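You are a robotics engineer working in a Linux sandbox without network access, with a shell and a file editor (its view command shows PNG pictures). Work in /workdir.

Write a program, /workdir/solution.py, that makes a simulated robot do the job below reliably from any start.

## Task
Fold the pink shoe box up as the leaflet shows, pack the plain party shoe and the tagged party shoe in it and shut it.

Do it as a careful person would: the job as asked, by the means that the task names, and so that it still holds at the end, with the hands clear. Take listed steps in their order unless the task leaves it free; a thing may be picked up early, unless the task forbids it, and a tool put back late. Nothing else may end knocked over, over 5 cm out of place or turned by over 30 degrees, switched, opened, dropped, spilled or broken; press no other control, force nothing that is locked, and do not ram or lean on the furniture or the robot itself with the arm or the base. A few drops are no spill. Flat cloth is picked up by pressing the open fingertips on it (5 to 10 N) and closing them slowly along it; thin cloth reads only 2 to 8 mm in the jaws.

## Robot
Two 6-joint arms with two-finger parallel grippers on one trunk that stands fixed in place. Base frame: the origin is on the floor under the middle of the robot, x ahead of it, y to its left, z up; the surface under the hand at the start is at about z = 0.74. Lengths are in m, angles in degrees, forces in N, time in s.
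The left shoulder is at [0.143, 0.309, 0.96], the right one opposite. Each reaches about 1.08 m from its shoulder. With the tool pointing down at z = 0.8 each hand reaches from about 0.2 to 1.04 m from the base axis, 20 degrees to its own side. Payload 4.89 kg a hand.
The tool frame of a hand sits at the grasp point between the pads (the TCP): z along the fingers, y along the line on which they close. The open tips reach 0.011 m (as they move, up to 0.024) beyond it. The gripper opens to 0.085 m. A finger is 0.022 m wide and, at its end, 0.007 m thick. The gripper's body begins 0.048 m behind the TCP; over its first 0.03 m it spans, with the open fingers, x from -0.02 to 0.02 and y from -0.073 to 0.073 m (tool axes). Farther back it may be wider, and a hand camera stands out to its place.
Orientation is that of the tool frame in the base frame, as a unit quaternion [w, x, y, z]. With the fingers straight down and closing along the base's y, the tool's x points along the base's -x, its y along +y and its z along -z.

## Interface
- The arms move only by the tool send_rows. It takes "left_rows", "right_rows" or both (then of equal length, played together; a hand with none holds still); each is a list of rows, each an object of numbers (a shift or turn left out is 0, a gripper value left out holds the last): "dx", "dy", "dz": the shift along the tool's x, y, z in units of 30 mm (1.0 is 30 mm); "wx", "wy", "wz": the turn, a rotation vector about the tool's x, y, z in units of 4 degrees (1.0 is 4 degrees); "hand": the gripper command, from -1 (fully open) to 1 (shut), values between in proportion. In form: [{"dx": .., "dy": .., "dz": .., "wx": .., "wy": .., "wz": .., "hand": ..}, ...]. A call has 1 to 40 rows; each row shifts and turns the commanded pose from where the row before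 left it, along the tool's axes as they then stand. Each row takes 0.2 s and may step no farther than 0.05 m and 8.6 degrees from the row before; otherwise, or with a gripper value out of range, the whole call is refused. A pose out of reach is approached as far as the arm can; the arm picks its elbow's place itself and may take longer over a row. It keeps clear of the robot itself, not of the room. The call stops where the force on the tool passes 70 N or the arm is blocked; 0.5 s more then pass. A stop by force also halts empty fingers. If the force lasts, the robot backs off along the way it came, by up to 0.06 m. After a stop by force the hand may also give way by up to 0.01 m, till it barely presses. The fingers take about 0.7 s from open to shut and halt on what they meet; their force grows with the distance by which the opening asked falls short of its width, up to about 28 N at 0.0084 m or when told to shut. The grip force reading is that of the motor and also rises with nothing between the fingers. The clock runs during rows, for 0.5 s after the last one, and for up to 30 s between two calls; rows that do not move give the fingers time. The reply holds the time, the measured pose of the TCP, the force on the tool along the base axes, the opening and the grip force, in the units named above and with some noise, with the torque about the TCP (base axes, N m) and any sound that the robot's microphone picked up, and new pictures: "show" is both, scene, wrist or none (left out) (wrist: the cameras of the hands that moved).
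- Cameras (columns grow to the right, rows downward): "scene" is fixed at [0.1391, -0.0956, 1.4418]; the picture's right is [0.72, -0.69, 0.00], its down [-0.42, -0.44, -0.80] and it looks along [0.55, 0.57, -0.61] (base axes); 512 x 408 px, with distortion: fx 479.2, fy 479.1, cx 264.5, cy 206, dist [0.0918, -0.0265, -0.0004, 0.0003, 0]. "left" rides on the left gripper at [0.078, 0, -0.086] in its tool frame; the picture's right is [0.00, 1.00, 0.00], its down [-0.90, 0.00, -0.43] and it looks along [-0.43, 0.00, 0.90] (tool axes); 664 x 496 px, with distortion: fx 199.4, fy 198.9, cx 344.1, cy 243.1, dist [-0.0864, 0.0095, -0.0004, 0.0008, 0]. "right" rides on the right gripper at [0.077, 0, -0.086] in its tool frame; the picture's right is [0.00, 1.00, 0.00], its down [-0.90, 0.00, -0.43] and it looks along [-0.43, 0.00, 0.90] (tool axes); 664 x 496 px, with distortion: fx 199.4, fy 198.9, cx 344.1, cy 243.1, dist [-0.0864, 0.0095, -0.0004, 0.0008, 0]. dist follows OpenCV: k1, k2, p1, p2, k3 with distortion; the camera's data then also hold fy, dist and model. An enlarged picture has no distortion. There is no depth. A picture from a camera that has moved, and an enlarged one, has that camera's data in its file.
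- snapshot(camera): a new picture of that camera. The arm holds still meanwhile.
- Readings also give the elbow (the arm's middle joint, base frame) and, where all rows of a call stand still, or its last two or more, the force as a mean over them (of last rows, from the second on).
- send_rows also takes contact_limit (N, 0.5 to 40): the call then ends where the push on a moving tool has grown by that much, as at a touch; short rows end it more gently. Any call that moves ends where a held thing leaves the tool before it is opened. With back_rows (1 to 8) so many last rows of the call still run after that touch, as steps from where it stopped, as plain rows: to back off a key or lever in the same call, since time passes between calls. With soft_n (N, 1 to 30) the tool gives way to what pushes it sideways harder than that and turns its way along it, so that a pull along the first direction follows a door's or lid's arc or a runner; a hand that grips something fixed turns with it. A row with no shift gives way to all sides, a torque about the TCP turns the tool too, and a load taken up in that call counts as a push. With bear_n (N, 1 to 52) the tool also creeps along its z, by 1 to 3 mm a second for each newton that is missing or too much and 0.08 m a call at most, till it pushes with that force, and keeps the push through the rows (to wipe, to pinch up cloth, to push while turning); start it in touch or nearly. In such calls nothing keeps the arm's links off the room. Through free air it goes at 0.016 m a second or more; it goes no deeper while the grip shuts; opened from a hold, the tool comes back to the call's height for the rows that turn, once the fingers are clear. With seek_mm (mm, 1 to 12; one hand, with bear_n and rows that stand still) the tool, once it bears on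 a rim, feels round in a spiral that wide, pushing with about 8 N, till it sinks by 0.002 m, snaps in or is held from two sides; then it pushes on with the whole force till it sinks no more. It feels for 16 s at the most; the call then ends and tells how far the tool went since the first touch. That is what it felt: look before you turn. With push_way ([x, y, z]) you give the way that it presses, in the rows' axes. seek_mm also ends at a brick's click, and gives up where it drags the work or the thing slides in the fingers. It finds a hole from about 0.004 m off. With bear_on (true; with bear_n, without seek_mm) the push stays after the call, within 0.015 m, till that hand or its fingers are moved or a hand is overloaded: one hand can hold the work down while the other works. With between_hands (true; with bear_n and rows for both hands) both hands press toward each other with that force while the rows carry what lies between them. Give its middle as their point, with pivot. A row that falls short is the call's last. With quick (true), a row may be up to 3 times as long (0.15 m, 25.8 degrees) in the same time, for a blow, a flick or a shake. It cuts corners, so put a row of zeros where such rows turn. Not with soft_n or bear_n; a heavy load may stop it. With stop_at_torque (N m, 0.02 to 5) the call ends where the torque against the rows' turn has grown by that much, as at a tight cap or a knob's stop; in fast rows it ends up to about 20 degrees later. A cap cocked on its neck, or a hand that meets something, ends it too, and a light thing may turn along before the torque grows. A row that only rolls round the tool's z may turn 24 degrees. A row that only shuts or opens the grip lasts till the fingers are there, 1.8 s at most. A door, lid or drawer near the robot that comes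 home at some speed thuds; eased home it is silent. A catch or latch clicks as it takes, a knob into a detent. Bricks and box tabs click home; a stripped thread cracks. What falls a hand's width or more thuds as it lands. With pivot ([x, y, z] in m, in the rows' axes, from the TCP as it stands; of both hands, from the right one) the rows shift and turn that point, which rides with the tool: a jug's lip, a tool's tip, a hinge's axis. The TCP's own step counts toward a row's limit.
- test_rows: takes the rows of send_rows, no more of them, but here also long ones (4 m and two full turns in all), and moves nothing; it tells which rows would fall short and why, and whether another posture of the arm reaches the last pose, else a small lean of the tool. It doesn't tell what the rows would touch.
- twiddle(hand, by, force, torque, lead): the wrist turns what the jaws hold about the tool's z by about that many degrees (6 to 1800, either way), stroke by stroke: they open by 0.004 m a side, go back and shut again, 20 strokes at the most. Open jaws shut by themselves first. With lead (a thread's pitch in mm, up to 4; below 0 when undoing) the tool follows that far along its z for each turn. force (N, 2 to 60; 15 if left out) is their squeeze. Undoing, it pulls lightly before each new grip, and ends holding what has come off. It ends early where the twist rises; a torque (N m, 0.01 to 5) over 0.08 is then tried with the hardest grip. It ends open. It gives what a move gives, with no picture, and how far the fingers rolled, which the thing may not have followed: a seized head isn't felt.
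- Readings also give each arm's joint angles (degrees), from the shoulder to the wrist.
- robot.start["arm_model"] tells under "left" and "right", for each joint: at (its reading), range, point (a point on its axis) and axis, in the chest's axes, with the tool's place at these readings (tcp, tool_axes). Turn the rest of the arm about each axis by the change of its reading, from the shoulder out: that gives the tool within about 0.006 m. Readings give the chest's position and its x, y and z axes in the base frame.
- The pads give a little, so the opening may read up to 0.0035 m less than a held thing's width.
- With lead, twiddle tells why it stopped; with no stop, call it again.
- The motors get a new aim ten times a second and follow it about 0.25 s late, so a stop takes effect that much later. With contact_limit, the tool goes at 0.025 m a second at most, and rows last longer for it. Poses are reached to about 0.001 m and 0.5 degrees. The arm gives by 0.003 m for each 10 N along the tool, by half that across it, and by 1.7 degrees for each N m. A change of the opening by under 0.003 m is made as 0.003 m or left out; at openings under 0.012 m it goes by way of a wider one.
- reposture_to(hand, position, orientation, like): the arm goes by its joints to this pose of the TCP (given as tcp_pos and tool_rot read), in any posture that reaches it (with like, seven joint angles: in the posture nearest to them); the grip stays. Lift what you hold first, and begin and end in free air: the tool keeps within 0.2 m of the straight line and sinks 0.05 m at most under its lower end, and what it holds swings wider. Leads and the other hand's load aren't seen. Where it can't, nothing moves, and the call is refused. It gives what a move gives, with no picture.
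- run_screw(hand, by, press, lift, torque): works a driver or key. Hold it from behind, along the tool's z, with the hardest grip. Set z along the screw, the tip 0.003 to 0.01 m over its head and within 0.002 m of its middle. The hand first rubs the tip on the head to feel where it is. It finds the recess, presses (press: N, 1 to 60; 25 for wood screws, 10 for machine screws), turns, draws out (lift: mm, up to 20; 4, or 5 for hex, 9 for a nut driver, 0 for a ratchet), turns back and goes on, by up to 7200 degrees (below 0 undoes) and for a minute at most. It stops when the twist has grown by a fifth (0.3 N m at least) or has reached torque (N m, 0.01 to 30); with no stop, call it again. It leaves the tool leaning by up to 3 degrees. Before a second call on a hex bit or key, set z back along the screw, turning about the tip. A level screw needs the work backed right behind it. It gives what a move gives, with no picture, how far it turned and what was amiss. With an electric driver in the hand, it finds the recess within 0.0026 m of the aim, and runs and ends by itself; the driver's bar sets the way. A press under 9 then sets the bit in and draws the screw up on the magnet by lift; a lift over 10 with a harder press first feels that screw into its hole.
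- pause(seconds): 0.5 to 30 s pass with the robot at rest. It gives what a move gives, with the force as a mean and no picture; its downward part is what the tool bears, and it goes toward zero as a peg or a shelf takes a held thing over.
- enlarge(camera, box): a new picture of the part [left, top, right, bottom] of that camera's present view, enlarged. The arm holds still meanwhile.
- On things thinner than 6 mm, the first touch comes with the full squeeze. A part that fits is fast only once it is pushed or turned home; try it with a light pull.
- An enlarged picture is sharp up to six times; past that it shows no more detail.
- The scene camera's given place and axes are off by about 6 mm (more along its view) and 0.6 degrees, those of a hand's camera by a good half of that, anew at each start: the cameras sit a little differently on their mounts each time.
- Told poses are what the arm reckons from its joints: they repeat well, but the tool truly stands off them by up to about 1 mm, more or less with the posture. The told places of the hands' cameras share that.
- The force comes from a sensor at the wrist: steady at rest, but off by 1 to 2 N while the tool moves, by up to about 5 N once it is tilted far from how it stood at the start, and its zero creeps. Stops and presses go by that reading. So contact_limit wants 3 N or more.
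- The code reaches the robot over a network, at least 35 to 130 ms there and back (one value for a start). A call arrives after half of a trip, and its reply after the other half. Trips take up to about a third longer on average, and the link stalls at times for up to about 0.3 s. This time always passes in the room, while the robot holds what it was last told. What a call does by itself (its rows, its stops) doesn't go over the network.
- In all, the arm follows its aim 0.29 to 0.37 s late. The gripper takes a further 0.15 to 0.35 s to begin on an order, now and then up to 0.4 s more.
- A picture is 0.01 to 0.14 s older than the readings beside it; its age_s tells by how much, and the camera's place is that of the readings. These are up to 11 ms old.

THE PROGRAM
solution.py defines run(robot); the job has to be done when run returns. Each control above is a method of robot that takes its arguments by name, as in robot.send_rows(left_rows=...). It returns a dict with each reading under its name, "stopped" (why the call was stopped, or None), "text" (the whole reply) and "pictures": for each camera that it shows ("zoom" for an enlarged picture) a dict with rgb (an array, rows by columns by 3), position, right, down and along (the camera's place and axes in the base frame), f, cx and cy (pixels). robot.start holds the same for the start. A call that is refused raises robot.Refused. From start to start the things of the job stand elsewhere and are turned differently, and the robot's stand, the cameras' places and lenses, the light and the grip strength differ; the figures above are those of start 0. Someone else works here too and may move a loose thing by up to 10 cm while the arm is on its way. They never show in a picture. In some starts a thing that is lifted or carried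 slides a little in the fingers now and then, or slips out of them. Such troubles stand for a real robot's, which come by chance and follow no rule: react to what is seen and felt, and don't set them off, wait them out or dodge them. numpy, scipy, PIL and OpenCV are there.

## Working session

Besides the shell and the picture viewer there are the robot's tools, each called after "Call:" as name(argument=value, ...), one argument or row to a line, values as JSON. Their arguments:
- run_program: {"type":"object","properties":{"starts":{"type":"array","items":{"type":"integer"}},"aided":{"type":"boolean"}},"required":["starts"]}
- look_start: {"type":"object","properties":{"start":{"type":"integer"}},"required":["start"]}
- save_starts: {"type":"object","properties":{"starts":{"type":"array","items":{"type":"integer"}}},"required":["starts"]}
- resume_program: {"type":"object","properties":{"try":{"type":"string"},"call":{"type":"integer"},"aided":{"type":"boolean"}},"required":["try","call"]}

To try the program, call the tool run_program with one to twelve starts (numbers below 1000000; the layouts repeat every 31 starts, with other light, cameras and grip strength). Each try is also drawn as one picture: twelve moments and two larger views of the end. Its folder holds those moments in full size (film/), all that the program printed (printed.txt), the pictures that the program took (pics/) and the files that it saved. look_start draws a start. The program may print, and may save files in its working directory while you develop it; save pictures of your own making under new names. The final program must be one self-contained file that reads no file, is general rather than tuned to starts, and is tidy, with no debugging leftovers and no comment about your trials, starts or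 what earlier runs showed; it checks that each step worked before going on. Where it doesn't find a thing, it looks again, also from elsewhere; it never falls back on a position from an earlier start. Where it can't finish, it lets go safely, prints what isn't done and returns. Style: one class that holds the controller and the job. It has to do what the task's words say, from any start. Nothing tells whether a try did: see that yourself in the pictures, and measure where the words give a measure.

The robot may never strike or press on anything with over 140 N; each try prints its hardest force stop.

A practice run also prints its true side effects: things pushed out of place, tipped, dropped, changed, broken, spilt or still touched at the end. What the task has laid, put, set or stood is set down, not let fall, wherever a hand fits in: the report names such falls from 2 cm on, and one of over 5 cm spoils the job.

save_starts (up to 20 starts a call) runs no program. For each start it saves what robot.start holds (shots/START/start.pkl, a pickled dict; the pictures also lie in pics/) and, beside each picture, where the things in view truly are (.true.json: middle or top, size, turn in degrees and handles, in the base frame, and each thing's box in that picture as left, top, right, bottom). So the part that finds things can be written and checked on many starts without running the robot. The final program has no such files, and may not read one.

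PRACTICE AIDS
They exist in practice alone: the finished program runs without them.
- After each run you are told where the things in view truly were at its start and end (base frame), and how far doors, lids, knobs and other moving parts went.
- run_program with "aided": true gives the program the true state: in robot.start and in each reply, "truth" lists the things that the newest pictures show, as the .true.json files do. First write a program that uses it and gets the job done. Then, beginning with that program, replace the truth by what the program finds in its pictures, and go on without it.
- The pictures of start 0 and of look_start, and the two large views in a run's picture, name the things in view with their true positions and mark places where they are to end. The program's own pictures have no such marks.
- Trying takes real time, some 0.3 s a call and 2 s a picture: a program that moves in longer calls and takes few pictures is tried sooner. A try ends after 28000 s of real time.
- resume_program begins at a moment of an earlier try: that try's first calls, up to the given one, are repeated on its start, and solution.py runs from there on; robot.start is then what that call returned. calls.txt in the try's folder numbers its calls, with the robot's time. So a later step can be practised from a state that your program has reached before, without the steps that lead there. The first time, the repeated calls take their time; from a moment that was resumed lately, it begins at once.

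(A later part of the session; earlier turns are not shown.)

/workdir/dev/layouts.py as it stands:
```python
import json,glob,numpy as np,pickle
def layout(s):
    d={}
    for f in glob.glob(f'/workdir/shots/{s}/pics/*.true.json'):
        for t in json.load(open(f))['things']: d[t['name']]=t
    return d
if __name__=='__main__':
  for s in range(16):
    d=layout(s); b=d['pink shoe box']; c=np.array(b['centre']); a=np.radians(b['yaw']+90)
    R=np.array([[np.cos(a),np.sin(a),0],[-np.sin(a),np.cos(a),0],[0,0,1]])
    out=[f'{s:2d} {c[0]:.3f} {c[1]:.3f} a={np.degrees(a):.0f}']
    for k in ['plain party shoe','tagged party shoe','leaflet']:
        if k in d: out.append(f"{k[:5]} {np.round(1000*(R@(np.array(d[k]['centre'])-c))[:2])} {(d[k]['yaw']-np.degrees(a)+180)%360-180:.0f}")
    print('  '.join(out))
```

```bash
cd /workdir; cat dev/steps.py; cat dev/dbg.py; cat dev/mk.sh
```

```text
class Steps(Core):
    def against(self, point, normal, axes):
        """The pose in which the shut fingertips touch the card, whose middle plane holds the point, from the normal's side."""
        stand = 1.3 + 11 * abs(normal @ axes[:, 0]) + 5.5 * abs(normal @ axes[:, 1])
        return self.pose(point + stand * normal, axes)

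    def push_arc(self, hinge, out, up, radius, angles, axes):
        """Poses that push a flap, which lies along out and folds toward up, through the angles."""
        return [self.against(hinge + radius * (cos(a) * out + sin(a) * up), sin(a) * out - cos(a) * up, axes)
                for a in angles]

    def hook_arc(self, hinge, out, length, depth, angles, axes):
        """Poses that fold a flap up with a finger that leans outward and reaches so far under its free edge."""
        slope = np.degrees(np.arctan2(-axes[2, 2], -axes[:, 2] @ out)) + 7
        poses = []
        for a in angles:
            b = max(a, slope)
            edge = hinge + length * (cos(a) * out + sin(a) * Z)
            under = min(depth, (edge[2] - 8) / sin(b))
            poses.append(self.against(edge - under * (cos(b) * out + sin(b) * Z), sin(b) * out - cos(b) * Z, axes))
        return poses

    def pick_up_edge(self, h, hinge, out, length, axes, newtons, give, angle):
        """Lift the free edge of a flat flap by the friction of an upright finger that is pushed against it."""
        def at(r, z, lean=0.0):
            tilt = turn(np.cross(Z, out), lean)
            return self.pose(hinge + r * out + z * Z + 11 * tilt @ out, tilt @ axes)
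        self.move({h: [at(length + 9, 40), at(length + 9, 7)]}, step=25)
        rest = self.force(h)
        self.move({h: at(length + 9, -4)}, step=2, contact_limit=3)
        low = self.tip(h)[2] - 0.5
        reach = length - newtons / 4
        for _ in range(4):
            self.move({h: at(reach, low)}, step=2, wait=2)
            push = (self.force(h) - rest) @ out
            if push > newtons - 1.5:
                break
            reach -= min(4, (newtons - push) / 3)
        centre = (self.tip(h) - hinge) @ out - 11 - length

        def arc(a):
            radius = reach - centre - give * np.interp(a, (3, 15, 40, 80, 105), (0, 0.5, 1, 1, 2.2))
            return at(centre + radius * cos(a), low + radius * sin(a), np.interp(radius * sin(a) if a < 90 else 99, (1.5, 18), (0, 20)))
        rise = np.degrees(np.cumsum([1, 1, 1, 1, 1.5, 1.5, 2, 2, 2.5, 2.5, 3, 3]) / length)
        self.move({h: [arc(a) for a in rise]}, wait=2)
        lifted = (self.force(h) - rest) @ out
        print('lifted', lifted, 'centre', centre)
        self.move({h: [arc(a) for a in np.arange(rise[-1], angle, 2.5)[1:]]}, wait=1)
        self.dwell(3)
        self.move({h: at(length + 14, length * sin(angle) * 0.8, 15)}, step=10)
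        self.resync(h)

    def dwell(self, seconds):
        self.now = self.robot.pause(seconds=seconds)

    def raise_front(self):
        self.move({'left': self.pose((-152, -30, 70), tool(0.5, 0, 180)), 'right': self.pose((40, -30, 70), tool(0, -30))})
        self.press('right', vec(40, -30, 2.6), tool(0, -30), 40)
        self.pick_up_edge('left', vec(-69, -30, 0), -U, 63, tool(0.5, 0, 180), 18, 0, 50)
        axes, hinge = tool(-35, 0, 270), vec(-69, 30, 1.3)
        self.move({'left': [self.pose((-155, 30, 30), axes), self.pose((-145, 30, 8), axes)]})
        self.move({'left': self.hook_arc(hinge, -U, 63, 15, range(10, 131, 10), axes)}, step=7)
        self.move({'left': self.push_arc(hinge, -U, Z, 50, (140, 150, 160), axes)}, step=5)
        self.dwell(12); self.say('front bent')
        self.move({'left': self.push_arc(hinge, -U, Z, 50, (140, 120, 100, 80, 70), axes) + [self.pose((-105, 30, 90), axes)]}, step=12)
        self.shift('right', 100 * Z)
        self.resync('left')

    def front_grip(self, h, angle, lean, offset=35):
        """The tip's place and the axes for a pinch on the front wall, which stands at the angle."""
        side = 1 if h == 'left' else -1
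        tilt = turn(V, angle - 90)
        return vec(-69, side * offset, 1.3) + 32 * tilt @ Z, tilt @ tool(0, side * lean, 180 - 90 * side)

    def hold_front(self, h, angle=83, lean=15):
        tip, axes = self.front_grip(h, angle, lean)
        self.move({h: [self.pose(tip - 70 * axes[:, 2], axes, 35), self.pose(tip, axes, 35)]})
        self.move({h: self.pose(tip, axes)}, wait=3)
        self.held = tip, axes

    def let_go(self, h):
        tip, axes = self.held
        self.move({h: self.pose(tip, axes, 30)}, wait=3)
        self.move({h: self.pose(tip - 70 * axes[:, 2], axes, 30)})

    def carry(self, rotation, pivot, shift=0):
        tip, axes = self.held
        return self.pose(pivot + rotation @ (tip - pivot) + shift, rotation @ axes)

    def raise_back(self):
        side = tool(0, -60, 120)
        self.move({'right': [self.pose((120, -100, 170), tool(0, -35, 150)), self.pose((285, -140, 150), side)]})
        self.hold_front('left', 80, lean=0)
        roll = [self.carry(turn(U, -18 * k) @ turn(V, -5 * k), vec(-67, 238, 0)) for k in np.linspace(0, 1, 5)]
        self.move({'left': roll}, step=8, wait=1)
        self.move({'right': [self.pose((285, -135, 85), side), self.pose((285, -64, 48), side)]}, step=20)
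        self.move({'left': roll[::-1]}, step=8)
        self.let_go('left')
        self.move({'left': self.pose((-15, -20, 100), tool(-20, 0, 180))})
        self.press('left', vec(-15, -20, 2.6), tool(-20, 0, 180), 35)
        hinge = vec(69, -64, 1.3)
        self.move({'right': self.push_arc(hinge, U, Z, 218, range(20, 106, 5), side)}, step=20)
        self.dwell(4)
        self.move({'right': self.push_arc(hinge, U, Z, 218, range(100, 39, -10), side)}, step=25)
        self.shift('left', 110 * Z)
        self.move({'left': self.pose((-10, 205, 100), tool(-25, 10, 135))})
        self.press('left', vec(-10, 205, 2.6), tool(-25, 10, 135), 35)
        sweep = []
        for a in range(50, 141, 10):
            k = np.interp(a, (90, 140), (0, 1))
            axes = tool(15 * k, 40 * k - 60, 120)
            sweep += self.push_arc(hinge + 34 * k * V, U, Z, 218, [a], axes)
        self.move({'right': sweep}, step=20)
        hinge = hinge + 34 * V
        self.move({'right': self.push_arc(hinge, U, Z, 52, [138], axes)}, step=8); self.say('slid')
        pass
        self.move({'right': self.push_arc(hinge, U, Z, 52, (145, 152, 160), axes)}, step=4)
        self.dwell(12); self.say('back bent')
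        pass
        back = [self.push_arc(hinge, U, Z, 52, [a], tool(np.interp(a, (85, 140), (45, 15)), -30, 120))[0] for a in range(150, 79, -10)]
        self.move({'right': back + [self.pose((130, -190, 70), tool(30, -30, 120)), self.pose((110, -240, 170), tool(0, -30, 150))]}, step=20)
        self.shift('left', 110 * Z)

    def hold_base(self, side):
        axes = tool(0, side * 15, 180 - 90 * side)
        self.move({HAND[side]: self.pose((-40, side * 90, 120), axes)})
        self.press(HAND[side], vec(-4, side * 40, 2.6), axes, 40)

    def leave_base(self, side):
        self.shift(HAND[side], 25 * Z)
        self.shift(HAND[side], vec(-35, side * 40, 95))
        self.park(side)

    def hold_side(self, side):
        h, tip, axes = HAND[side], vec(-10, side * 105, 35), tool(-8)
        self.move({h: [self.pose(tip - 80 * axes[:, 2], axes, 35), self.pose(tip, axes, 35)]})
        self.move({h: self.pose(tip, axes)}, wait=3)
        self.held = tip, axes

    def slide_box(self, h, shift, angle):
        """Slide the box, which the hand holds, over the table."""
        self.move({h: [self.carry(turn(Z, k * angle), np.zeros(3), k * shift + Z) for k in np.linspace(0, 1, 7)]}, step=12, wait=2)
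        self.origin, self.axes = self.origin + self.axes @ shift, self.axes @ turn(Z, angle)

    def ear_path(self, side, end, angles):
        hinge = vec(end * 69, side * 105, 24)
        poses = []
        for a in angles:
            if end > 0:
                axes = tool(np.interp(a, (-30, 60), (4, -23)), side * np.interp(a, (40, 110), (27, 15)),
                            180 - side * np.interp(a, (40, 100), (90, 0)))
                radius = np.interp(a, (40, 90), (60, 46))
            else:
                axes = tool(np.interp(a, (70, 130), (-12, 5)), side * 15)
                radius = np.interp(a, (0, 70), (54, 46))
            poses += self.push_arc(hinge, side * V, -end * U, radius, [a], axes)
        return poses

    def fold_ear(self, side, end):
        h = HAND[side]
        path = self.ear_path(side, end, range(-40, 161, 10))
        p, axes, _ = path[0]
        out, up = self.axes @ V * side, 75 * Z
        self.move({h: [(p + up + 55 * out - 50 * (end + 1) * self.axes @ U, axes, 0), (p + up * 0.7 + 55 * out, axes, 0),
                       (p + 25 * out, axes, 0), path[0]]})
        self.move({h: path}, step=12)
        self.dwell(10)
        back = self.ear_path(side, end, range(150, 89, -10))
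        p, axes, _ = back[-1]
        self.move({h: back + [(p + 28 * out, axes, 0), (p + 45 * out + up - 20 * self.axes @ U, axes, 0)]}, step=15)

    def roll_path(self, side):
        """Poses in which one finger stands a side wall up and rolls it over while the other comes to lie behind it."""
        out, poses = side * V, []

        def add(r, z, facing, lean, gap=None, behind=0):
            axes = tool(-8, side * lean)
            across = cos(lean) * out - sin(lean) * Z
            normal = sin(facing) * out - cos(facing) * Z
            finger = (108.3 + r) * out + z * Z + normal * (1.3 + 11 * abs(normal @ axes[:, 0]) + 2.5 * abs(normal @ across))
            if gap is None:
                gap = (109.6 + behind - finger @ out) / cos(lean) - 3.5
            poses.append(self.pose(finger + (3.5 + gap / 2) * across, axes, gap))
        for a in range(30, 91, 10):
            add(102 * cos(a) - 3, 102 * sin(a) + 1.3, a, np.interp(a, (30, 90), (26, 20)), np.interp(a, (50, 90), (0, 55)))
        for a in range(10, 171, 10):
            radius = np.interp(a, (90, 160), (38, 44))
            add(-5.3 - radius * sin(a), 66.5 + radius * cos(a), 90 + a, np.interp(a, (90, 150), (20, 0)),
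                55 if a < 90 else None, np.interp(a, (90, 130), (9, 1)))
        return poses

    def fold_side(self, side):
        h, out = HAND[side], side * V
        hinge, lift = vec(-8, side * 108.3, 0), tool(0, 0, 270)
        self.move({h: self.pose((-8, side * 250, 110), lift)})
        self.pick_up_edge(h, hinge, out, 130, lift, 9, 6, 100)
        path = self.roll_path(side)
        self.move({h: [self.pose((0, side * 235, 70), self.axes.T @ path[0][1]), path[0]]})
        self.move({h: path[1:7]}, step=10)
        self.move({h: path[7:]}, step=5); self.ang('rolled')
        axes = tool(-37)
        for pose in (self.pose((10, side * 105, 28), tool(-15), 14), self.pose((42, side * 105, 30), axes, 14)):
            self.move({h: pose}, step=6) or self.move({h: pose}, step=6)
        self.move({h: self.pose((42, side * 105, 28), axes, 9)}, wait=2)
        self.move({h: self.pose((42, side * 105, 0), axes, 9)}, step=2, wait=3); self.say('clicked?')
        self.move({h: self.pose((42, side * 105, 26), axes, 9)}, step=10)
        self.grip(h, 26)
        self.move({h: self.pose((-20, side * 105, 110), axes, 26)})
        self.park(side)

    def parked(self, side):
        return self.pose((-80, side * 200, 150), tool(0, side * 8, 180))

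    def park(self, *sides):
        self.move({HAND[s]: self.parked(s) for s in sides})

    def fetch(self, side, place, heading, lean=0):
        h = HAND[side]
        shoe = turn(Z, heading)
        axes = shoe @ tool(-lean, 0, 180)
        tip = place - 8 * shoe[:, 0] + 18 * Z
        self.move({h: [self.pose(tip - 90 * axes[:, 2] + 20 * Z, axes, 80), self.pose(tip - 45 * axes[:, 2], axes, 80), self.pose(tip, axes, 80)]})
        self.move({h: self.pose(tip, axes, 46)[:2] + (0,)}, wait=4)
        self.say('fetched')
        if lean:
            axes, tip = tool(-lean), vec(-20, side * 200, 18)
            self.move({h: [self.pose(tip + 8 * Z, axes, 46)[:2] + (0,), self.pose(tip, axes, 46)[:2] + (0,)]}, step=15)
            self.grip(h, 80)
            self.move({h: self.pose(tip - 70 * axes[:, 2], axes, 80)})
            return self.fetch(side, vec(-12, side * 200, 0), 0)
        self.move({h: self.pose(tip + 85 * Z, axes, 46)[:2] + (0,)})

    def stow(self, side, u, height, lean=0):
        h = HAND[side]
        shoe = turn(Z, -90 * side)
        axes = shoe @ tool(-lean, 0, 180)

        def at(u, v, z, gap=0):
            return self.pose(vec(u, v, z + 18) - 8 * shoe[:, 0], axes, 46)[:2] + (gap,)
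        self.move({h: [at(-45, side * 150, 85), at(min(u, -12), 0, 85), at(u, 0, 60)]}, step=20)
        self.move({h: at(u, 0, 2.6 + height)}, step=8, wait=2); self.say('down')
        self.move({h: at(u, 0, 2.6 + height, 54)}, wait=3)
        self.move({h: [at(u, 0, 45, 54), at(min(u, -15), 0, 85, 54)]}, step=15)

    def push_back(self, side):
        h = HAND[side]
        self.move({h: [self.pose((-42, 0, 90), tool(-3, 0, 180)), self.pose((-44, 0, 22), tool(0, 0, 180))]})
        self.move({h: self.pose((7, 0, 20), tool(-10, 0, 180))}, step=5, wait=1); self.say('pushed')
        self.move({h: [self.pose((-5, 0, 22), tool(-10, 0, 180)), self.pose((-30, 0, 110), tool(-10, 0, 180))]})

    def fold_wings(self):
        def both(angles, gap=0.0, back=0.0, down=0.0):
            paths = {}
            for s, h in HAND.items():
                turns = [turn(Z, s * a) for a in angles]
                paths[h] = [self.pose(vec(71.5, s * 97, 146 - down) + r @ (s * 36 * V + back * vec(0, s * sin(20), cos(20))),
                                      r @ tool(0, s * 20, 180 - 90 * s), gap) for r in turns]
            return paths
        self.move({h: self.pose((0, s * 190, 200), tool(0, s * 15, 180 - 60 * s), 50) for s, h in HAND.items()})
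        self.move(both([0], 50, 60))
        self.move(both([0], 50), step=15)
        self.move(both([0]), wait=3)
        self.move(both(range(0, 101, 10), down=1), spin=5)
        self.dwell(4); self.say('wings'); self.peek('wings bent', at=(0, 0, 120), size=260)
        self.move(both(range(100, 54, -9)), spin=5)
        self.move(both([55], 35), wait=3)
        self.move(both([55], 35, 65))

    def fold_tuck(self):
        crease = vec(72, 0, 198.8)

        def at(angle, gap=0.0, reach=27, down=0.0, aside=0.0):
            tilt = turn(V, -angle)
            return self.pose(crease + reach * tilt @ Z - down * Z + aside * V, tilt @ tool(0, 0, 90), gap)
        self.move({'left': [self.pose((-10, 170, 230), tool(-10, 5, 120), 60), at(8, 60, aside=135), at(8, 60)]})
        self.move({'left': at(8)}, wait=3)
        self.move({'left': [at(a, down=1.5) for a in range(10, 101, 10)]}, spin=5)
        self.dwell(4); self.say('tuck'); self.peek('tuck bent', at=(0, 0, 120), size=260)
        self.move({'left': [at(a, down=0.5) for a in range(100, 54, -9)]}, spin=5)
        self.move({'left': at(55, 40)}, wait=3)
        self.move({'left': [at(55, 40, 80), self.pose((-60, 120, 230), tool(-25, 5, 130))]})

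    def lid_frame(self, angle):
        """The lid's hinge, the way along the lid and the way in from it, with the lid closed by the angle."""
        return vec(70.5, 0, 64.3), cos(angle) * Z - sin(angle) * U, -cos(angle) * U - sin(angle) * Z

    def enter_wings(self):
        def both(angles, lids=(0,), down=0.0):
            paths = {h: [] for h in HANDS}
            for s, h in HAND.items():
                for lid in lids:
                    hinge, up, inward = self.lid_frame(lid)
                    paths[h] += self.push_arc(hinge + 90 * up + 97 * s * V - down * Z, s * V, inward, 33, angles,
                                              tool(-8, s * 22, 180 - 90 * s))
            return paths
        start = both([30])
        self.move({h: (p + self.axes @ vec(-20, s * 40, 20), axes, 0) for s, h in HAND.items() for p, axes, _ in start[h]})
        self.move(both(range(30, 101, 10)), step=8, wait=1); self.say('wings in'); self.ang()
        for a0, a1 in ((0, 20), (20, 40), (40, 55)):
            self.move(both([100], range(a0, a1 + 1, 5), 1.5), step=5, wait=1); self.say('lid'); self.ang()
        self.peek('entered', at=(0, 0, 80), size=220)
        self.move({h: [(self.aim[h][0] + self.axes @ vec(0, s * k, z), self.aim[h][1], 0) for k, z in ((12, 0), (70, 40))]
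                   for s, h in HAND.items()}, step=8)
np.set_printoptions(precision=1, suppress=True, linewidth=220)
class Spy:
    def __init__(s, robot): s.r = robot; s.start = robot.start; s.n = 0; s.Refused = robot.Refused
    def __getattr__(s, k):
        f = getattr(s.r, k)
        def g(**kw):
            out = f(**kw); s.n += 1; return out
        return g
class Debug:
    verbose = True
    def setup(s):
        s.scene = s.robot.start.get('pictures', {}).get('scene')
    def things(s, rep):
        t = rep.get('truth') or []
        return t['things'] if isinstance(t, dict) else t
    def truebox(s, rep):
        for t in s.things(rep):
            if t['name'] == 'pink shoe box':
                s.place_box(t['centre'][0] * 1000, t['centre'][1] * 1000, t['yaw'] + 90); return True
    def move(s, paths, tag='', **kw):
        ok = super().move(paths, **kw)
        if tag or not ok or s.verbose: s.say(tag, paths)
        return ok
    def press(s, h, *a, **k):
        r = super().press(h, *a, **k); s.say('pressed', [h]); return r
    def say(s, tag, hs=HANDS):
        out = f"[{s.robot.n}] {tag}"
        for h in hs:
            e = s.axes.T @ (s.measured(h)[0] - s.aim[h][0])
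            out += f" |{h[0]} {s.tip(h)} F{s.force(h)} w{s.width(h):.1f}" + (f" err{e}" if np.abs(e).max() > 1.2 else '')
        if s.now['stopped']: out += ' STOP ' + str(s.now['stopped'])[:260]
        for l in s.now['text'].split('\n'):
            if 'sound' in l or 'click' in l or 'short' in l: out += ' ## ' + l[:150]
        print(' '.join(out.split()))
    def state(s, rep, tag=''):
        o = []
        for t in s.things(rep):
            nm = t['name']
            if 'now' in t and 'pink' in nm: o.append(''.join(w[0] for w in nm.split()[3:]).upper() + f"={t['now']:.0f}")
            elif nm == 'pink shoe box':
                a = (t['yaw'] + 90 - np.degrees(np.arctan2(s.axes[1, 0], s.axes[0, 0])) + 180) % 360 - 180
                o.insert(0, f" box {s.axes.T @ (1000 * vec(*t['centre']) - s.origin)} a{a:.1f} t{t['tilt']}")
        print('   TRUTH', tag, ' '.join(sorted(o)))
    def save(s, pic, tag):
        im = np.ascontiguousarray(pic['rgb'][:, :, ::-1]); cv2.putText(im, f'{s.robot.n} {tag}', (5, 18), 0, 0.6, (0, 255, 255), 2)
        cv2.imwrite(f'v_{s.robot.n:03d}.png', im)
    def peek(s, tag='', cam='scene', at=(0, 0, 40), size=200, rebox=False):
        if cam == 'scene':
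            if s.scene is None: s.scene = s.robot.snapshot(camera='scene')['pictures']['scene']
            c = s.scene; P = s.origin + s.axes @ vec(*at); m = project(c, P); r = size * c['f'] / np.linalg.norm(P - 1000 * np.array(c['position']))
            b = [max(0, m[0] - r), max(0, m[1] - r * .8), min(511, m[0] + r), min(407, m[1] + r * .8)]
            rep = s.robot.enlarge(camera='scene', box=[int(x) for x in b]); pic = rep['pictures']['zoom']
        else:
            rep = s.robot.snapshot(camera=cam); pic = rep['pictures'][cam]
        s.state(rep, tag); s.save(pic, tag)
        if rebox: s.truebox(rep)
        return rep
    def ang(s, tag='', cam='scene'):
        rep = s.robot.snapshot(camera=cam); s.state(rep, tag); return rep
#!/bin/sh
cd /workdir; cat dev/core.py dev/steps.py dev/dbg.py > solution.py
cat >> solution.py <<EOT
class J(Debug, Steps): pass
def run(robot):
    d = J(Spy(robot)); d.setup(); d.truebox(robot.start) or d.peek('start', rebox=True, size=400); d.verbose = False
EOT
sed 's/^/    /' >> solution.py
```

```bash
cd /workdir; cat solution.py | tail -40; cat runs/035_start10/printed.txt | head -120; cat dev/model.py dev/mock.py dev/t6.py
```

```text
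            if 'sound' in l or 'click' in l or 'short' in l: out += ' ## ' + l[:150]
        print(' '.join(out.split()))
    def state(s, rep, tag=''):
        o = []
        for t in s.things(rep):
            nm = t['name']
            if 'now' in t and 'pink' in nm: o.append(''.join(w[0] for w in nm.split()[3:]).upper() + f"={t['now']:.0f}")
            elif nm == 'pink shoe box':
                a = (t['yaw'] + 90 - np.degrees(np.arctan2(s.axes[1, 0], s.axes[0, 0])) + 180) % 360 - 180
                o.insert(0, f" box {s.axes.T @ (1000 * vec(*t['centre']) - s.origin)} a{a:.1f} t{t['tilt']}")
        print('   TRUTH', tag, ' '.join(sorted(o)))
    def save(s, pic, tag):
        im = np.ascontiguousarray(pic['rgb'][:, :, ::-1]); cv2.putText(im, f'{s.robot.n} {tag}', (5, 18), 0, 0.6, (0, 255, 255), 2)
        cv2.imwrite(f'v_{s.robot.n:03d}.png', im)
    def peek(s, tag='', cam='scene', at=(0, 0, 40), size=200, rebox=False):
        if cam == 'scene':
            if s.scene is None: s.scene = s.robot.snapshot(camera='scene')['pictures']['scene']
            c = s.scene; P = s.origin + s.axes @ vec(*at); m = project(c, P); r = size * c['f'] / np.linalg.norm(P - 1000 * np.array(c['position']))
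            b = [max(0, m[0] - r), max(0, m[1] - r * .8), min(511, m[0] + r), min(407, m[1] + r * .8)]
            rep = s.robot.enlarge(camera='scene', box=[int(x) for x in b]); pic = rep['pictures']['zoom']
        else:
            rep = s.robot.snapshot(camera=cam); pic = rep['pictures'][cam]
        s.state(rep, tag); s.save(pic, tag)
        if rebox: s.truebox(rep)
        return rep
    def ang(s, tag='', cam='scene'):
        rep = s.robot.snapshot(camera=cam); s.state(rep, tag); return rep
class J(Debug, Steps): pass
def run(robot):
    d = J(Spy(robot)); d.setup(); d.truebox(robot.start) or d.peek('start', rebox=True, size=400); d.verbose = False
    d.ang('start')
    d.hold_base(1)
    for e in (1,-1): d.fold_ear(-1,e); d.ang('ear')
    d.peek('ears', rebox=True)
    d.fold_side(-1); d.leave_base(1); d.peek('right', rebox=True)
    d.hold_side(-1); d.slide_box('right', vec(-30,-60,0), 14); d.let_go('right'); d.park(1); d.peek('slid', rebox=True)
    d.hold_base(-1)
    for e in (1,-1): d.fold_ear(1,e); d.ang('ear')
    d.peek('ears', rebox=True)
    d.fold_side(1); d.leave_base(-1); d.peek('left', rebox=True)
   TRUTH start  box [0. 0. 2.] a0.0 t0 LBE=-16 LFE=-28 LIW=1 LLW=1 LOW=0 LWT=-1 RBE=-16 RFE=-29 RIW=-0 RLW=-1 ROW=0 RWT=-0
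[4] pressed |l [-4.9 39.5 5. ] F[-12.4 -3.4 40.2] w0.0
   TRUTH ear  box [0.8 0.6 1. ] a0.0 t0 BW=76 FW=91 LBE=-16 LFE=-28 LOW=0 LWT=-1 RBE=91 RFE=-29 RIW=-0 RLW=-1 ROW=0 RWT=-0
   TRUTH ear  box [0.8 0.6 1. ] a0.0 t0 BW=76 FW=86 L=1 LBE=-16 LFE=-28 LOW=0 LWT=-1 RBE=91 RFE=94 RIW=0 ROW=0 RWT=0
   TRUTH ears  box [0.8 0.6 1. ] a0.0 t0 BW=76 FW=86 L=1 LBE=-16 LFE=-28 LOW=0 LWT=-1 RBE=91 RFE=94 RIW=0 ROW=0 RWT=0
[19] |r [ -8. -258.8 -0.1] F[-0.6 -0.7 2.4] w0.0 STOP stopped in row 6 (right hand): the force on the tool changed by as much as was asked; the commanded pose now lies on the row's line, as far along as the tool got
lifted 10.158675386624761 centre 0.5021920628043972
   TRUTH rolled  box [0.8 0.6 1. ] a0.0 t0 BW=76 FW=86 LBE=-16 LFE=-28 LOW=0 LWT=-1 RBE=91 RFE=94 RIW=-2 RLW=-1 ROW=0 RWT=4
[33] clicked? |l [-2.8 40.2 5. ] F[-1.1 -0.8 38.9] w0.0 err[2.5 1.1 0. ] |r [ 42.9 -105.5 9. ] F[ 2.5 -3.9 22.2] w8.4 err[ 0.9 -0.5 9. ]
   TRUTH right  box [0.8 0.6 1. ] a0.0 t0 LBE=-16 LFE=-28 LIW=0 LLW=1 LOW=0 LWT=-1 RBE=91 RFE=94 RIW=-2 RLW=-1 ROW=0 RWT=4
   TRUTH slid  box [-5.2  2.2  2. ] a3.0 t0 BW=76 FW=86 L=1 LFE=-28 LIW=0 LWT=-1 RBE=90 RFE=87 RIW=-1 RLW=-1 ROW=-0 RWT=5
[51] pressed |r [ -4.2 -40.5 4.7] F[-8.4 -5.3 38.9] w0.0
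   TRUTH ear  box [0.6 1.3 1. ] a0.0 t0 BW=77 FW=86 LBE=91 LFE=-28 LIW=0 LLW=1 LOW=0 LWT=-1 RBE=90 RFE=87 ROW=0 RWT=5
   TRUTH ear  box [1.6 1.6 1. ] a0.0 t0 BW=77 FW=86 LBE=91 LFE=95 LIW=0 LLW=1 LOW=0 LWT=-0 RBE=90 RFE=87 ROW=0 RWT=5
   TRUTH ears  box [1.6 1.6 1. ] a0.0 t0 BW=77 FW=86 LBE=91 LFE=95 LIW=0 LLW=1 LOW=0 LWT=-0 RBE=90 RFE=87 ROW=0 RWT=5
[65] |l [ -7.6 258.1 -0.2] F[-0.3 -0.9 1.9] w0.0 STOP stopped in row 6 (left hand): the force on the tool changed by as much as was asked; the commanded pose now lies on the row's line, as far along as the tool got
lifted 9.800377730790236 centre 0.2457014593158533
   TRUTH rolled  box [0. 0. 1.] a0.0 t0 BW=78 FW=86 LBE=89 LFE=94 LIW=109 LLW=1 LOW=89 LWT=31 RBE=90 RFE=87 ROW=0 RWT=5
[76] |l [ 18.8 102.2 39.2] F[1.3 3.6 0.2] w19.2 STOP stopped in row 4 (right hand): the force on the tool passed its limit at 70 N (the readings are from after the stop); the commanded pose is now the measured one
[79] clicked? |l [ 40.9 105.7 14.9] F[-2.2 1.5 31.7] w10.4 err[-0.7 0.4 15.2] |r [ 0.2 -39.7 5.5] F[ 0.1 -1.4 4. ] w0.0 err[5.6 2.1 0.8]
   TRUTH left  box [23.4  5.5  1. ] a1.0 t0 LBE=89 LFE=90 LIW=70 LLW=1 LOW=51 LWT=37 RBE=90 RFE=87 RIW=-0 RLW=-0 ROW=1 RWT=6
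"offline clearance and reach model"
import sys,pickle,json,numpy as np,cv2
sys.path.insert(0,'/workdir/dev')
from core import *
np.set_printoptions(precision=1, suppress=True, linewidth=220)
def boxpts(c,h,R=np.eye(3),d=5):
    ax=[np.linspace(-x,x,max(2,int(np.ceil(2*x/d))+1)) for x in h]
    P=np.stack(np.meshgrid(*ax,indexing='ij'),-1).reshape(-1,3)
    P=P[(np.abs(np.abs(P)-h)<1e-6).any(1)]
    return P@R.T+c
def bar(a,b,hx,r):
    a,b=vec(0,*a),vec(0,*b); R=frame(b-a,U); return boxpts((a+b)/2,vec(hx,r,np.linalg.norm(b-a)/2+r*.7),R)
def cyl(r,z0,z1):
    a=np.arange(0,360,12); return np.array([[r*cos(x),r*sin(x),z] for x in a for z in np.arange(z0,z1+1,8)])
def gripper(gap):
    "points in the tool frame (TCP origin), by part"
    t=finger_reach(gap); g=gap/2; parts={}
    jz=t-44; ang=np.degrees(np.arcsin((g-5.7)/57.5)); a=39.8-ang
    el=vec(30.6+31.5*cos(a)+3.76*sin(a),-83.8+31.5*sin(a)-3.76*cos(a))
    f=boxpts(vec(0,g+3,t-18.7),vec(11,3,18.7),d=3); f2=boxpts(vec(0,g+7,t-30),vec(8,5,10),d=3)
    link=np.vstack([bar((g+7,jz),(g+25.7,jz-7),13.5,6.5),bar((g+25.7,jz-7),el,13.5,7),bar(el,(30.6,-83.8),6,7),bar((12.7,-77.3),(g+7,jz),19.5,6)])
    m=vec(1,-1,1)
    parts['finger+']=np.vstack([f,f2]); parts['finger-']=np.vstack([f,f2])*m
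    parts['link']=np.vstack([link,link*m])
    parts['body']=np.vstack([cyl(38,-142,-90),boxpts(vec(0,0,-78),vec(30,37,12),d=8)])
    parts['cam']=np.vstack([boxpts(vec(85,0,-101),vec(15,15,13),turn(V,-25.5)),boxpts(vec(57,0,-113),vec(22,5,5),turn(V,-25))])
    parts['plug']=boxpts(vec(-49,0,-108),vec(13,18,22))
    parts['wrist']=cyl(42,-290,-145)
    return parts
SHAPES={'wall':[(0,-105),(63,-105),(63,105),(0,105)],'ear':[(0,2),(60,2),(64,6),(64,44),(40,57),(0,60.5)],
 'outer':[(0,-70.5),(63,-70.5),(63,70.5),(0,70.5)],'top':[(0,-67),(6.7,-67),(6.7,67),(0,67)],'inner':[(0,-67),(60,-63.5),(60,63.5),(0,67)],
 'lid':[(0,-97),(134.5,-97),(134.5,97),(0,97)],'wing':[(0,0),(15,4),(29,15),(42,33),(53,58),(53,108),(0,126)],
 'tuck':[(0,-92),(37,-92),(51,-86),(57,-72),(57,72),(51,86),(37,92),(0,92)],'base':[(-69,-108),(69,-108),(69,108),(-69,108)]}
def panels(a):
    "name -> (origin, outward direction, direction along the crease, polygon)"
    g=lambda k:a.get(k,0); out={'base':(1.3*Z,U,V,SHAPES['base'])}
    def fold(o,d,n,ang): return o,cos(ang)*d+sin(ang)*n,cos(ang)*n-sin(ang)*d
    for nm,e in(('F',-1),('B',1)):
        o,d,n=fold(vec(69*e,0,1.3),e*U,Z,g(nm+'W')); out[nm+'W']=(o,d,V,SHAPES['wall'])
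        for sn,s in(('L',1),('R',-1)):
            o2,d2,_=fold(o+105*s*V,s*V,n,g(sn+nm+'E')); out[sn+nm+'E']=(o2,d2,d,SHAPES['ear'])
    o,d,n=fold(o+63*d,d,n,g('L')); out['L']=(o,d,V,SHAPES['lid'])
    o2,d2,_=fold(o+134.5*d,d,n,g('T')); out['T']=(o2,d2,V,SHAPES['tuck'])
    for sn,s in(('L',1),('R',-1)):
        o2,d2,_=fold(o+97*s*V,s*V,n,g(sn+'LW')); out[sn+'LW']=(o2,d2,d,SHAPES['wing'])
        o2,d2,n2=fold(vec(0,108.3*s,1.3),s*V,Z,g(sn+'OW')); out[sn+'OW']=(o2,d2,U,SHAPES['outer'])
        o2,d2,n2=fold(o2+63.2*d2,d2,n2,g(sn+'WT')); out[sn+'WT']=(o2,d2,U,SHAPES['top'])
        o2,d2,n2=fold(o2+6.7*d2,d2,n2,g(sn+'IW')); out[sn+'IW']=(o2,d2,U,SHAPES['inner'])
    return out
def dist(P,panel):
    o,d,c,poly=panel; q=P-o; x=np.stack([q@d,q@c],1); h=np.abs(q@np.cross(d,c))-1.3
    poly=np.array(poly,float); e=np.roll(poly,-1,0)-poly
    rel=x[:,None]-poly; t=np.clip((rel*e).sum(-1)/(e*e).sum(-1),0,1); dd=np.linalg.norm(rel-t[...,None]*e,axis=-1).min(1)
    cr=e[:,0]*rel[...,1]-e[:,1]*rel[...,0]; dd[(cr>=0).all(1)|(cr<=0).all(1)]=0
    return np.hypot(dd,np.maximum(h,0))
_g={}
def clear(tip,R,gap,angles,limit=12):
    if round(gap) not in _g: _g[round(gap)]=gripper(gap)
    tcp=np.asarray(tip,float)-R[:,2]*finger_reach(gap); out={}
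    pan=panels(angles)
    for k,P in _g[round(gap)].items():
        P=P@R.T+tcp
        if P[:,2].min()<limit: out[k+':table']=P[:,2].min()
        for n,p in pan.items():
            d=dist(P,p).min()
            if d<limit: out[k+':'+n]=d
    return out
def sweep(items,limit=12):
    best={}
    for i,it in enumerate(items):
        for k,v in clear(*it,limit=limit).items():
            if k not in best or v<best[k][0]: best[k]=(v,i)
    return ' '.join(f'{k}={v:.0f}@{i}' for k,(v,i) in sorted(best.items(),key=lambda kv:kv[1]))
class Arm:
    def __init__(s,h,start=None):
        st=start or pickle.load(open('/workdir/shots/10/start.pkl','rb')); m=st['arm_model'][h]; i=[0,1,3,4,5,6]; c=1000*vec(*st['chest position'])
        s.at=np.array(m['at'])[i]; s.range=np.array(m['range'])[i]; s.pt=1000*np.array(m['point'])[i]+c; s.ax=np.array([unit(m['axis'][k]) for k in i])
        s.tcp=1000*np.array(m['tcp'])+c; s.R=quat2(st[h+'_tool_rot']); s.q=s.at.copy()
    def fk(s,q):
        R=np.eye(3); t=np.zeros(3); pts=[]; axs=[]
        Rs=Rotation.from_rotvec(s.ax*np.radians(q-s.at)[:,None]).as_matrix()
        for p,a,Q in zip(s.pt,s.ax,Rs):
            pts.append(R@p+t); axs.append(R@a); t=t+R@(p-Q@p); R=R@Q
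        return R@s.tcp+t,R@s.R,np.array(pts),np.array(axs)
    def ik(s,p,R,q=None):
        q=(s.q if q is None else q).copy()
        for it in range(40):
            p0,R0,pts,axs=s.fk(q); e=np.r_[p-p0,300*Rotation.from_matrix(R@R0.T).as_rotvec()]
            if np.abs(e).max()<.3: break
            J=np.vstack([np.cross(axs,p0-pts).T,300*axs.T]); dq=J.T@np.linalg.solve(J@J.T+100*np.eye(6),e)
            q=np.clip(q+np.degrees(dq)*min(1,.3/np.abs(dq).max()),*s.range.T)
        s.q=q; return np.abs(e).max()
    def capsules(s,q=None):
        p,R,pts,ax=s.fk(s.q if q is None else q); b,sh,el,w1,w2,fl=pts; a=ax[1]; side=np.sign((el-sh)@a)
        e0=el-a*((el-sh)@a); wc=fl-R[:,2]*100
        return [(sh,e0,58),(e0,el,62),(el,w1,45),(w1-a*side*-40,w2,48),(w2,wc,45),(wc-R[:,2]*40,fl+R[:,2]*60,45),(p-R[:,2]*70-R[:,1]*45,p-R[:,2]*70+R[:,1]*45,22),(p-R[:,2]*100,p-R[:,2]*100+R[:,0]*85,22),(p-R[:,2]*50,p+R[:,2]*15,14)]
def quat2(q): return Rotation.from_quat([q[1],q[2],q[3],q[0]]).as_matrix()
def capdist(A,B):
    t=np.linspace(0,1,12)[:,None]; best=1e9
    for a0,a1,ra in A:
        for b0,b1,rb in B:
            best=min(best,np.linalg.norm((a0+t*(a1-a0))[:,None]-(b0+t*(b1-b0))[None],axis=-1).min()-ra-rb)
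    return best
if __name__=='__main__':
    ims=[]
    for f,(gap,cam) in zip(('002','005','008'),((0,180),(0,110),(40,250))):
        c={k:np.array(v) for k,v in json.load(open(f'/workdir/runs/013_start10/pics/{f}_zoom.json')).items()}; im=cv2.imread(f'/workdir/runs/013_start10/pics/{f}_zoom.png')
        B=turn(Z,-36); R=B@tool(0,0,cam); tcp=vec(659,-12,860)-R[:,2]*finger_reach(gap); im=cv2.resize(im,None,fx=2,fy=2)
        for k,P in gripper(gap).items():
            if k=='wrist': continue
            m=cv2.convexHull((2*project(c,P@R.T+tcp)).astype(np.int32)); cv2.polylines(im,[m],True,(0,255,0),1)
        ims.append(im[200:850,250:950])
    cv2.imwrite('/workdir/pics/fit.png',np.hstack(ims))
"kinematic stand-in for the robot: reach, arm-arm, room clearances per step"
import sys,inspect; sys.path.insert(0,'/workdir/dev')
from model import *
from layouts import layout
def load(extra=''):
    ns={}; exec(open('/workdir/dev/core.py').read()+open('/workdir/dev/steps.py').read()+extra,ns); ns['print']=lambda *a,**k:None
    class M(ns['Steps']):
        def peek(s,*a,**k): pass
        say=ang=peek
    return M,ns
class Mock:
    class Refused(Exception): pass
    def __init__(s,n,centre=None):
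        s.start=pickle.load(open(f'/workdir/shots/{n}/start.pkl','rb')); s.arm={h:Arm(h,s.start) for h in HANDS}
        s.p={h:1000*vec(*s.start[h+'_tcp_pos']) for h in HANDS}; s.R={h:quat2(s.start[h+'_tool_rot']) for h in HANDS}; s.g={h:85. for h in HANDS}
        b=layout(n)['pink shoe box']; s.c=vec(*b['centre'][:2],.74)*1000; s.a=b['yaw']+90; s.log={}; s.tag=''; s.panels=None; s.ignore=(); s.ctl=None; s.hits={}; s.t=0
        s.T=turn(Z,-45 if n else 0); s.on=True
    def note(s,k,v,big=False):
        d=s.log.setdefault(s.tag,{}); d[k]=v if k not in d else (max if big else min)(d[k],v)
    def reply(s,stopped=None):
        r={'stopped':stopped,'text':'','clock':s.t}
        for h in HANDS:
            x,y,z,w=Rotation.from_matrix(s.R[h]).as_quat(); r.update({h+'_tcp_pos':s.p[h]/1000,h+'_tool_rot':[w,x,y,z],h+'_gripper_width':s.g[h]/1000,h+'_force':[0,0,0],h+'_joint angles':np.insert(s.arm[h].q,2,0)})
        return r
    def pause(s,seconds): s.t+=seconds; return s.reply()
    def send_rows(s,left_rows=None,right_rows=None,**o):
        rows={h:r for h,r in (('left',left_rows),('right',right_rows)) if r}
        for i in range(len(next(iter(rows.values())))):
            s.t+=.2
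            for h,r in rows.items():
                g=lambda *k:vec(*[r[i].get(x,0) for x in k])
                s.p[h]=s.p[h]+s.R[h]@g('dx','dy','dz')*30; s.R[h]=s.R[h]@Rotation.from_rotvec(g('wx','wy','wz')*4,degrees=True).as_matrix()
                if 'hand' in r[i]: s.g[h]=(1-r[i]['hand'])*42.5
                s.note('err'+h[0],s.arm[h].ik(s.p[h],s.R[h]),True); q=s.arm[h].q
                s.note('j6',175-abs(q[5])); s.note('j5',min(q[4]%180,180-q[4]%180)); s.note('elb',min(q[2],164-q[2]))
                if s.panels is not None:
                    c=s.ctl; R=c.axes.T@s.R[h]; tip=c.axes.T@(s.p[h]-c.origin)+R[:,2]*finger_reach(s.g[h])
                    for k,v in clear(tip,R,s.g[h],s.panels,limit=10).items():
                        if not any(k.endswith(x) for x in s.ignore):
                            d=s.hits.setdefault(s.tag,{}); k=h[0]+' '+k
                            if v<d.get(k,(99,))[0]: d[k]=(v,tip)
            C={h:s.arm[h].capsules() for h in HANDS}; s.note('arms',capdist(*C.values()))
            for h in rows:
                for a,b,r in C[h]:
                    for t in (0,.5,1):
                        x=s.T.T@(a+t*(b-a)-s.c); s.note('wallv',x[1]+r,True)
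                        if x[2]-r<265 and abs(x[1])<260: s.note('leafu',x[0]+r-.36*max(0,x[2]-r),True)
                s.note('low',min(min(a[2],b[2])-r for a,b,r in C[h][:6])-740)
        s.t+=.5
        return s.reply()
    def report(s):
        for t,d in s.log.items(): print(f'{t:12s}',' '.join(f'{k}={v:.0f}' for k,v in sorted(d.items())))
        for t,d in s.hits.items(): print('  ',t,'; '.join(f'{k}={v:.0f}@{p.round()}' for k,(v,p) in sorted(d.items(),key=lambda kv:kv[1][0])).replace('. ',' ').replace('  ',' '))
def worst(logs):
    out={}
    for n,log in logs.items():
        for t,d in log.items():
            for k,v in d.items():
                big=k[:3] in('err','wal','lea'); o=out.setdefault(t,{})
                if k not in o or (v>o[k][0])==big: o[k]=(v,n)
    for t,d in out.items(): print(f'{t:12s}',' '.join(f'{k}={v:.0f}({n})' for k,(v,n) in sorted(d.items())))
from mock import *
from multiprocessing import Pool
M,ns=load()
WALL=dict(zip(range(1,16),np.array([475,440,455,490,450,470,425,415,440,490,510,470,460,385,465])+10))
def one(n):
    r=Mock(n); d=M(r); r.ctl=d; d.place_box(*r.c[:2],r.a)
    def step(tag,f,*a):
        r.tag=tag; f(*a)
    step('front',d.raise_front)
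    d.place_box(*r.c[:2],float(sys.argv[1]))
    step('back',d.raise_back)
    step('hold',d.hold_base,1); step('RB',d.fold_ear,-1,1); step('RF',d.fold_ear,-1,-1); step('RS',d.fold_side,-1)
    step('up',d.shift,'left',120*Z); step('up',d.park,1)
    want=d.axes.T@(vec(590,-20,740)-d.origin); sh=np.clip(want,(-50,-70,0),(20,float(sys.argv[3]),0))
    step('drag',d.hold_side,-1); step('drag',d.slide_box,'right',sh,float(sys.argv[2])-float(sys.argv[1])); step('drag',d.let_go,'right')
    step('up2',d.park,1)
    step('hold2',d.hold_base,-1); step('LB',d.fold_ear,1,1); step('LF',d.fold_ear,1,-1); step('LS',d.fold_side,1)
    step('up3',d.shift,'right',120*Z); step('up3',d.park,1,-1)
    step('wings',d.fold_wings); step('park2',d.park,1,-1); step('tuck',d.fold_tuck); step('park3',d.park,1); step('enter',d.enter_wings)
    for t in r.log.values(): t['wallv']-=WALL[n]; t.pop('low')
    return n,r.log
with Pool(2) as p: worst(dict(p.map(one,range(1,16))))
```

View /workdir/start0/pics/000_scene.png

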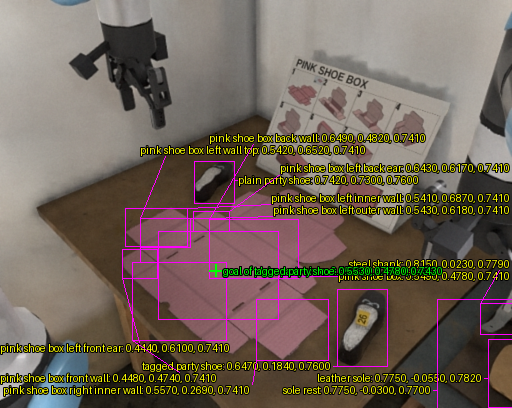

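```bash
cd /workdir; ls pics shots/10 shots/10/pics runs/035_start10 runs/035_start10/pics; cat dev/sheet.py
```

```text
pics:
a.png
fit.png
leaf.png
m_scene.png
rect.png
sheet.png
tops.png

runs/035_start10:
calls.txt
film
film.png
pics
printed.txt
solution.py
v_016.png
v_041.png
v_048.png
v_062.png
v_087.png

runs/035_start10/pics:
069_scene.json
069_scene.png
079_scene.json
079_scene.png
085_scene.json
085_scene.png
086_scene.json
086_scene.png
087_zoom.json
087_zoom.png
103_scene.json
103_scene.png
116_zoom.json
116_zoom.png
124_zoom.json
124_zoom.png
134_scene.json
134_scene.png
140_scene.json
140_scene.png
141_zoom.json
141_zoom.png
155_scene.json
155_scene.png
169_zoom.json
169_zoom.png

shots/10:
pics
start.pkl

shots/10/pics:
000_left.json
000_left.png
000_left.true.json
000_right.json
000_right.png
000_right.true.json
000_scene.json
000_scene.png
000_scene.true.json
import sys,glob,cv2,numpy as np,os
d=sys.argv[1] if len(sys.argv)>1 and sys.argv[1]!='-' else max(glob.glob('/workdir/runs/*'),key=lambda p:int(os.path.basename(p).split('_')[0]))
fs=sorted(glob.glob(d+'/**/v_*.png',recursive=True))
if len(sys.argv)>2: fs=eval('fs['+sys.argv[2]+']')
print(d,len(fs))
if fs:
    n=len(fs); cols=2 if n<=4 else 3 if n<=9 else 4
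    W={2:640,3:512,4:440}[cols]; Hh=int(W*.8)
    ims=[cv2.resize(cv2.imread(f),(W,Hh),interpolation=cv2.INTER_AREA) for f in fs]
    ims=[np.clip(255*(i/255.)**0.75,0,255).astype(np.uint8) for i in ims]
    ims+=[ims[0]*0]*(-n%cols)
    cv2.imwrite('/workdir/pics/sheet.png',np.vstack([np.hstack(ims[i:i+cols]) for i in range(0,len(ims),cols)]))
if len(sys.argv)<=2: print(open(d+'/printed.txt').read())
```

```bash
cd /workdir; diff <(sed -n '/def raise_back/,/def hold_base/p' runs/026_start10/solution.py) <(sed -n '/def raise_back/,/def hold_base/p' runs/034_start10/solution.py); cat runs/026_start10/printed.txt | cut -c1-250 | tail -20; echo; cat runs/034_start10/printed.txt | cut -c1-250 | head -20; echo; grep -h "rolled\|clicked" runs/03[01]*/printed.txt | cut -c1-250
```

```text
27c27
<         self.peek('slid', at=(0, 0, 80), size=280)
---
>         pass
30c30
<         self.peek('bent', at=(0, 0, 80), size=280)
---
>         pass
[3] pressed |r [ 40.3 -29.9 2.9] F[-5.8 -7.8 40.6] w0.0
[5] |l [-151.7 -29.5 0.1] F[-0.1 -0.7 1.7] w0.0 STOP stopped in row 6 (left hand): the force on the tool changed by as much as was asked; the commanded pose now lies on the row's line, as far along as the tool got
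lifted 15.019094741383398 centre -1.4558460219948586
[15] front bent |l [-24.6 30.2 23.3] F[-8.6 2. 6.8] w0.0 err[-1.6 0.2 2.4] |r [ 42.6 -28.9 3.2] F[ 2.9 -4.7 38.7] w0.0 err[2.2 0.9 0.3]
   TRUTH   box [2.4 1.8 1. ] a0.0 t0 BW=0 FW=154 L=-0 LFE=-54 LOW=0 LWT=-0 RBE=0 RFE=-54 RIW=-0 RLW=0 ROW=0 RWT=-0
   TRUTH front  box [2.4 1.8 1. ] a0.0 t0 BW=0 FW=92 L=-0 LBE=0 LFE=-29 LOW=0 RBE=0 RFE=-29 RIW=-0 RLW=0 ROW=0 RWT=-0
[30] pressed |l [-14.2 -19.6 6. ] F[-4.5 0.1 35.1] w0.0
[37] pressed |l [-10.2 204.9 7.1] F[-7.4 -4.6 34.5] w0.0
[39] slid |l [-10.1 205. 7. ] F[-6.9 -3.9 34.5] w0.0 |r [ 32.8 -30.1 40. ] F[-0.1 -0.4 3.5] w0.0
   TRUTH slid  box [-0.6  0.8  2. ] a1.0 t0 BW=136 FW=91 L=2 LBE=-3 LFE=-27 LIW=1 LLW=1 LOW=-0 LWT=-1 RBE=-3 RLW=-1 ROW=0
[42] back bent |l [ -9.9 205.3 7. ] F[-6.4 -3.1 34. ] w0.0 |r [ 22.9 -30.3 28.3] F[ 3.1 -2.2 9.7] w0.0 err[ 0.9 -0.4 4.2]
   TRUTH bent  box [-1.4  0.2  1. ] a1.0 t0 BW=152 FW=91 L=2 LBE=-46 LFE=-27 LIW=1 LLW=1 LOW=-0 LWT=-1 RBE=-46 RLW=-1 ROW=0
   TRUTH back  box [-1.4  0.2  2. ] a1.0 t0 FW=91 L=1 LBE=-22 LFE=-27 LIW=1 LLW=1 LOW=0 LWT=-1 RBE=-22 RIW=-0 RLW=-1 RWT=-0

[3] pressed |r [ 40.8 -29.6 2.8] F[-3.8 -9.4 40.1] w0.0
[5] |l [-151.6 -29.6 0.1] F[-0.5 -0.7 1.7] w0.0 STOP stopped in row 6 (left hand): the force on the tool changed by as much as was asked; the commanded pose now lies on the row's line, as far along as the tool got
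lifted 17.254628154029508 centre -1.4857910130664607
[17] front bent |l [-24.3 30.7 23.5] F[-8.6 1.8 6.5] w0.0 err[-1.3 0.6 2.6] |r [ 43.1 -28.4 2.8] F[ 3.9 -3.3 39.8] w0.0 err[ 2.1 1.2 -0.1]
   TRUTH front  box [2.4 1.8 1. ] a0.0 t0 BW=0 FW=92 L=-0 LBE=0 LFE=-30 LOW=0 RBE=0 RFE=-30 RIW=-0 RLW=0 ROW=0 RWT=-0
   TRUTH front  box [2.4 1.8 1. ] a0.0 t0 BW=0 FW=92 LFE=-30 LIW=-0 LOW=0 LWT=-0 RBE=0 RFE=-30 RIW=-0 RLW=0 ROW=0 RWT=-0
[33] pressed |l [-14.9 -19.6 6. ] F[-4.5 -0.2 35.6] w0.0
[40] pressed |l [-10.7 205.8 6.9] F[-7.6 -4.5 34.8] w0.0
[42] slid |l [-10.5 205.9 6.8] F[-6.6 -3.8 34.5] w0.0 |r [ 33.2 -29.9 40.3] F[-0.4 -0.5 1.7] w0.0
[44] back bent |l [-10.4 206.1 6.9] F[-6.3 -3.1 34.1] w0.0 |r [ 23.7 -29.7 30. ] F[ 3.9 -3.2 10.9] w0.0 err[1.7 0.4 5.9]
   TRUTH back  box [-2.6  1.8  2. ] a1.0 t0 FW=91 LBE=-16 LFE=-28 LIW=1 LLW=1 LOW=0 LWT=-1 RBE=-16 RIW=-0 RLW=-1 ROW=0 RWT=-0
[52] pressed |l [-2.6 45.2 4.4] F[-4.8 -2.5 32.7] w40.7
   TRUTH ears  box [-0.6  0.8  1. ] a0.0 t0 BW=77 FW=86 LBE=-16 LFE=-28 LOW=0 LWT=-1 RBE=90 RFE=94 RIW=-0 RLW=-1 ROW=0 RWT=-0
[64] |r [ -8.9 -259.5 -0.1] F[ 0. -0.4 0.5] w0.0 STOP stopped in row 6 (right hand): the force on the tool changed by as much as was asked; the commanded pose now lies on the row's line, as far along as the tool got
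lifted 8.003982499982085 centre -0.494839968207998
   TRUTH rolled  box [-0.3  2.2  1. ] a0.0 t0 BW=77 FW=86 LBE=-16 LFE=-28 LOW=0 LWT=-1 RBE=90 RFE=94 RIW=-2 RLW=-1 ROW=3 RWT=6
[77] clicked? |l [ -2.4 46.6 -14.2] F[ 1.9 2. 14.8] w62.9 err[ -0.5 1. -22.7] |r [ 43. -104.6 8.9] F[ 0.1 -2.7 20.6] w7.6 err[0.7 0.4 8.7]
[82] |l [-3.4 45.4 2.9] F[-1.1 0.9 7.4] w42.4 STOP stopped in row 1 (left hand): the held thing left the tool; the commanded pose is now the measured one
   TRUTH right  box [0. 0. 1.] a0.0 t0 LBE=-16 LFE=-28 LIW=0 LLW=1 LOW=0 LWT=-1 RBE=86 RFE=92 RIW=-2 RLW=-1 ROW=4 RWT=6
   TRUTH slid  box [-5.9  4.1  1. ] a3.0 t0 BW=77 FW=86 L=1 LFE=-28 LIW=0 LWT=-1 RBE=86 RFE=87 RIW=-1 RLW=-1 ROW=4 RWT=7

   TRUTH rolled  box [ 5.  -0.7  1. ] a2.0 t0 BW=89 FW=89 LBE=90 LFE=90 LIW=80 LLW=1 LOW=89 LWT=86 RFE=90 RIW=97 ROW=90 RWT=82
[39] clicked? |l [ 40.5 105.4 14.1] F[-1.8 1. 27.6] w10.8 err[-1.4 0.4 14.2] |r [ -2.7 -43.1 3.8] F[ 5.6 1.4 34. ] w33.2 err[ 3.1 1.4 -1.8] ## heard: click, click
```

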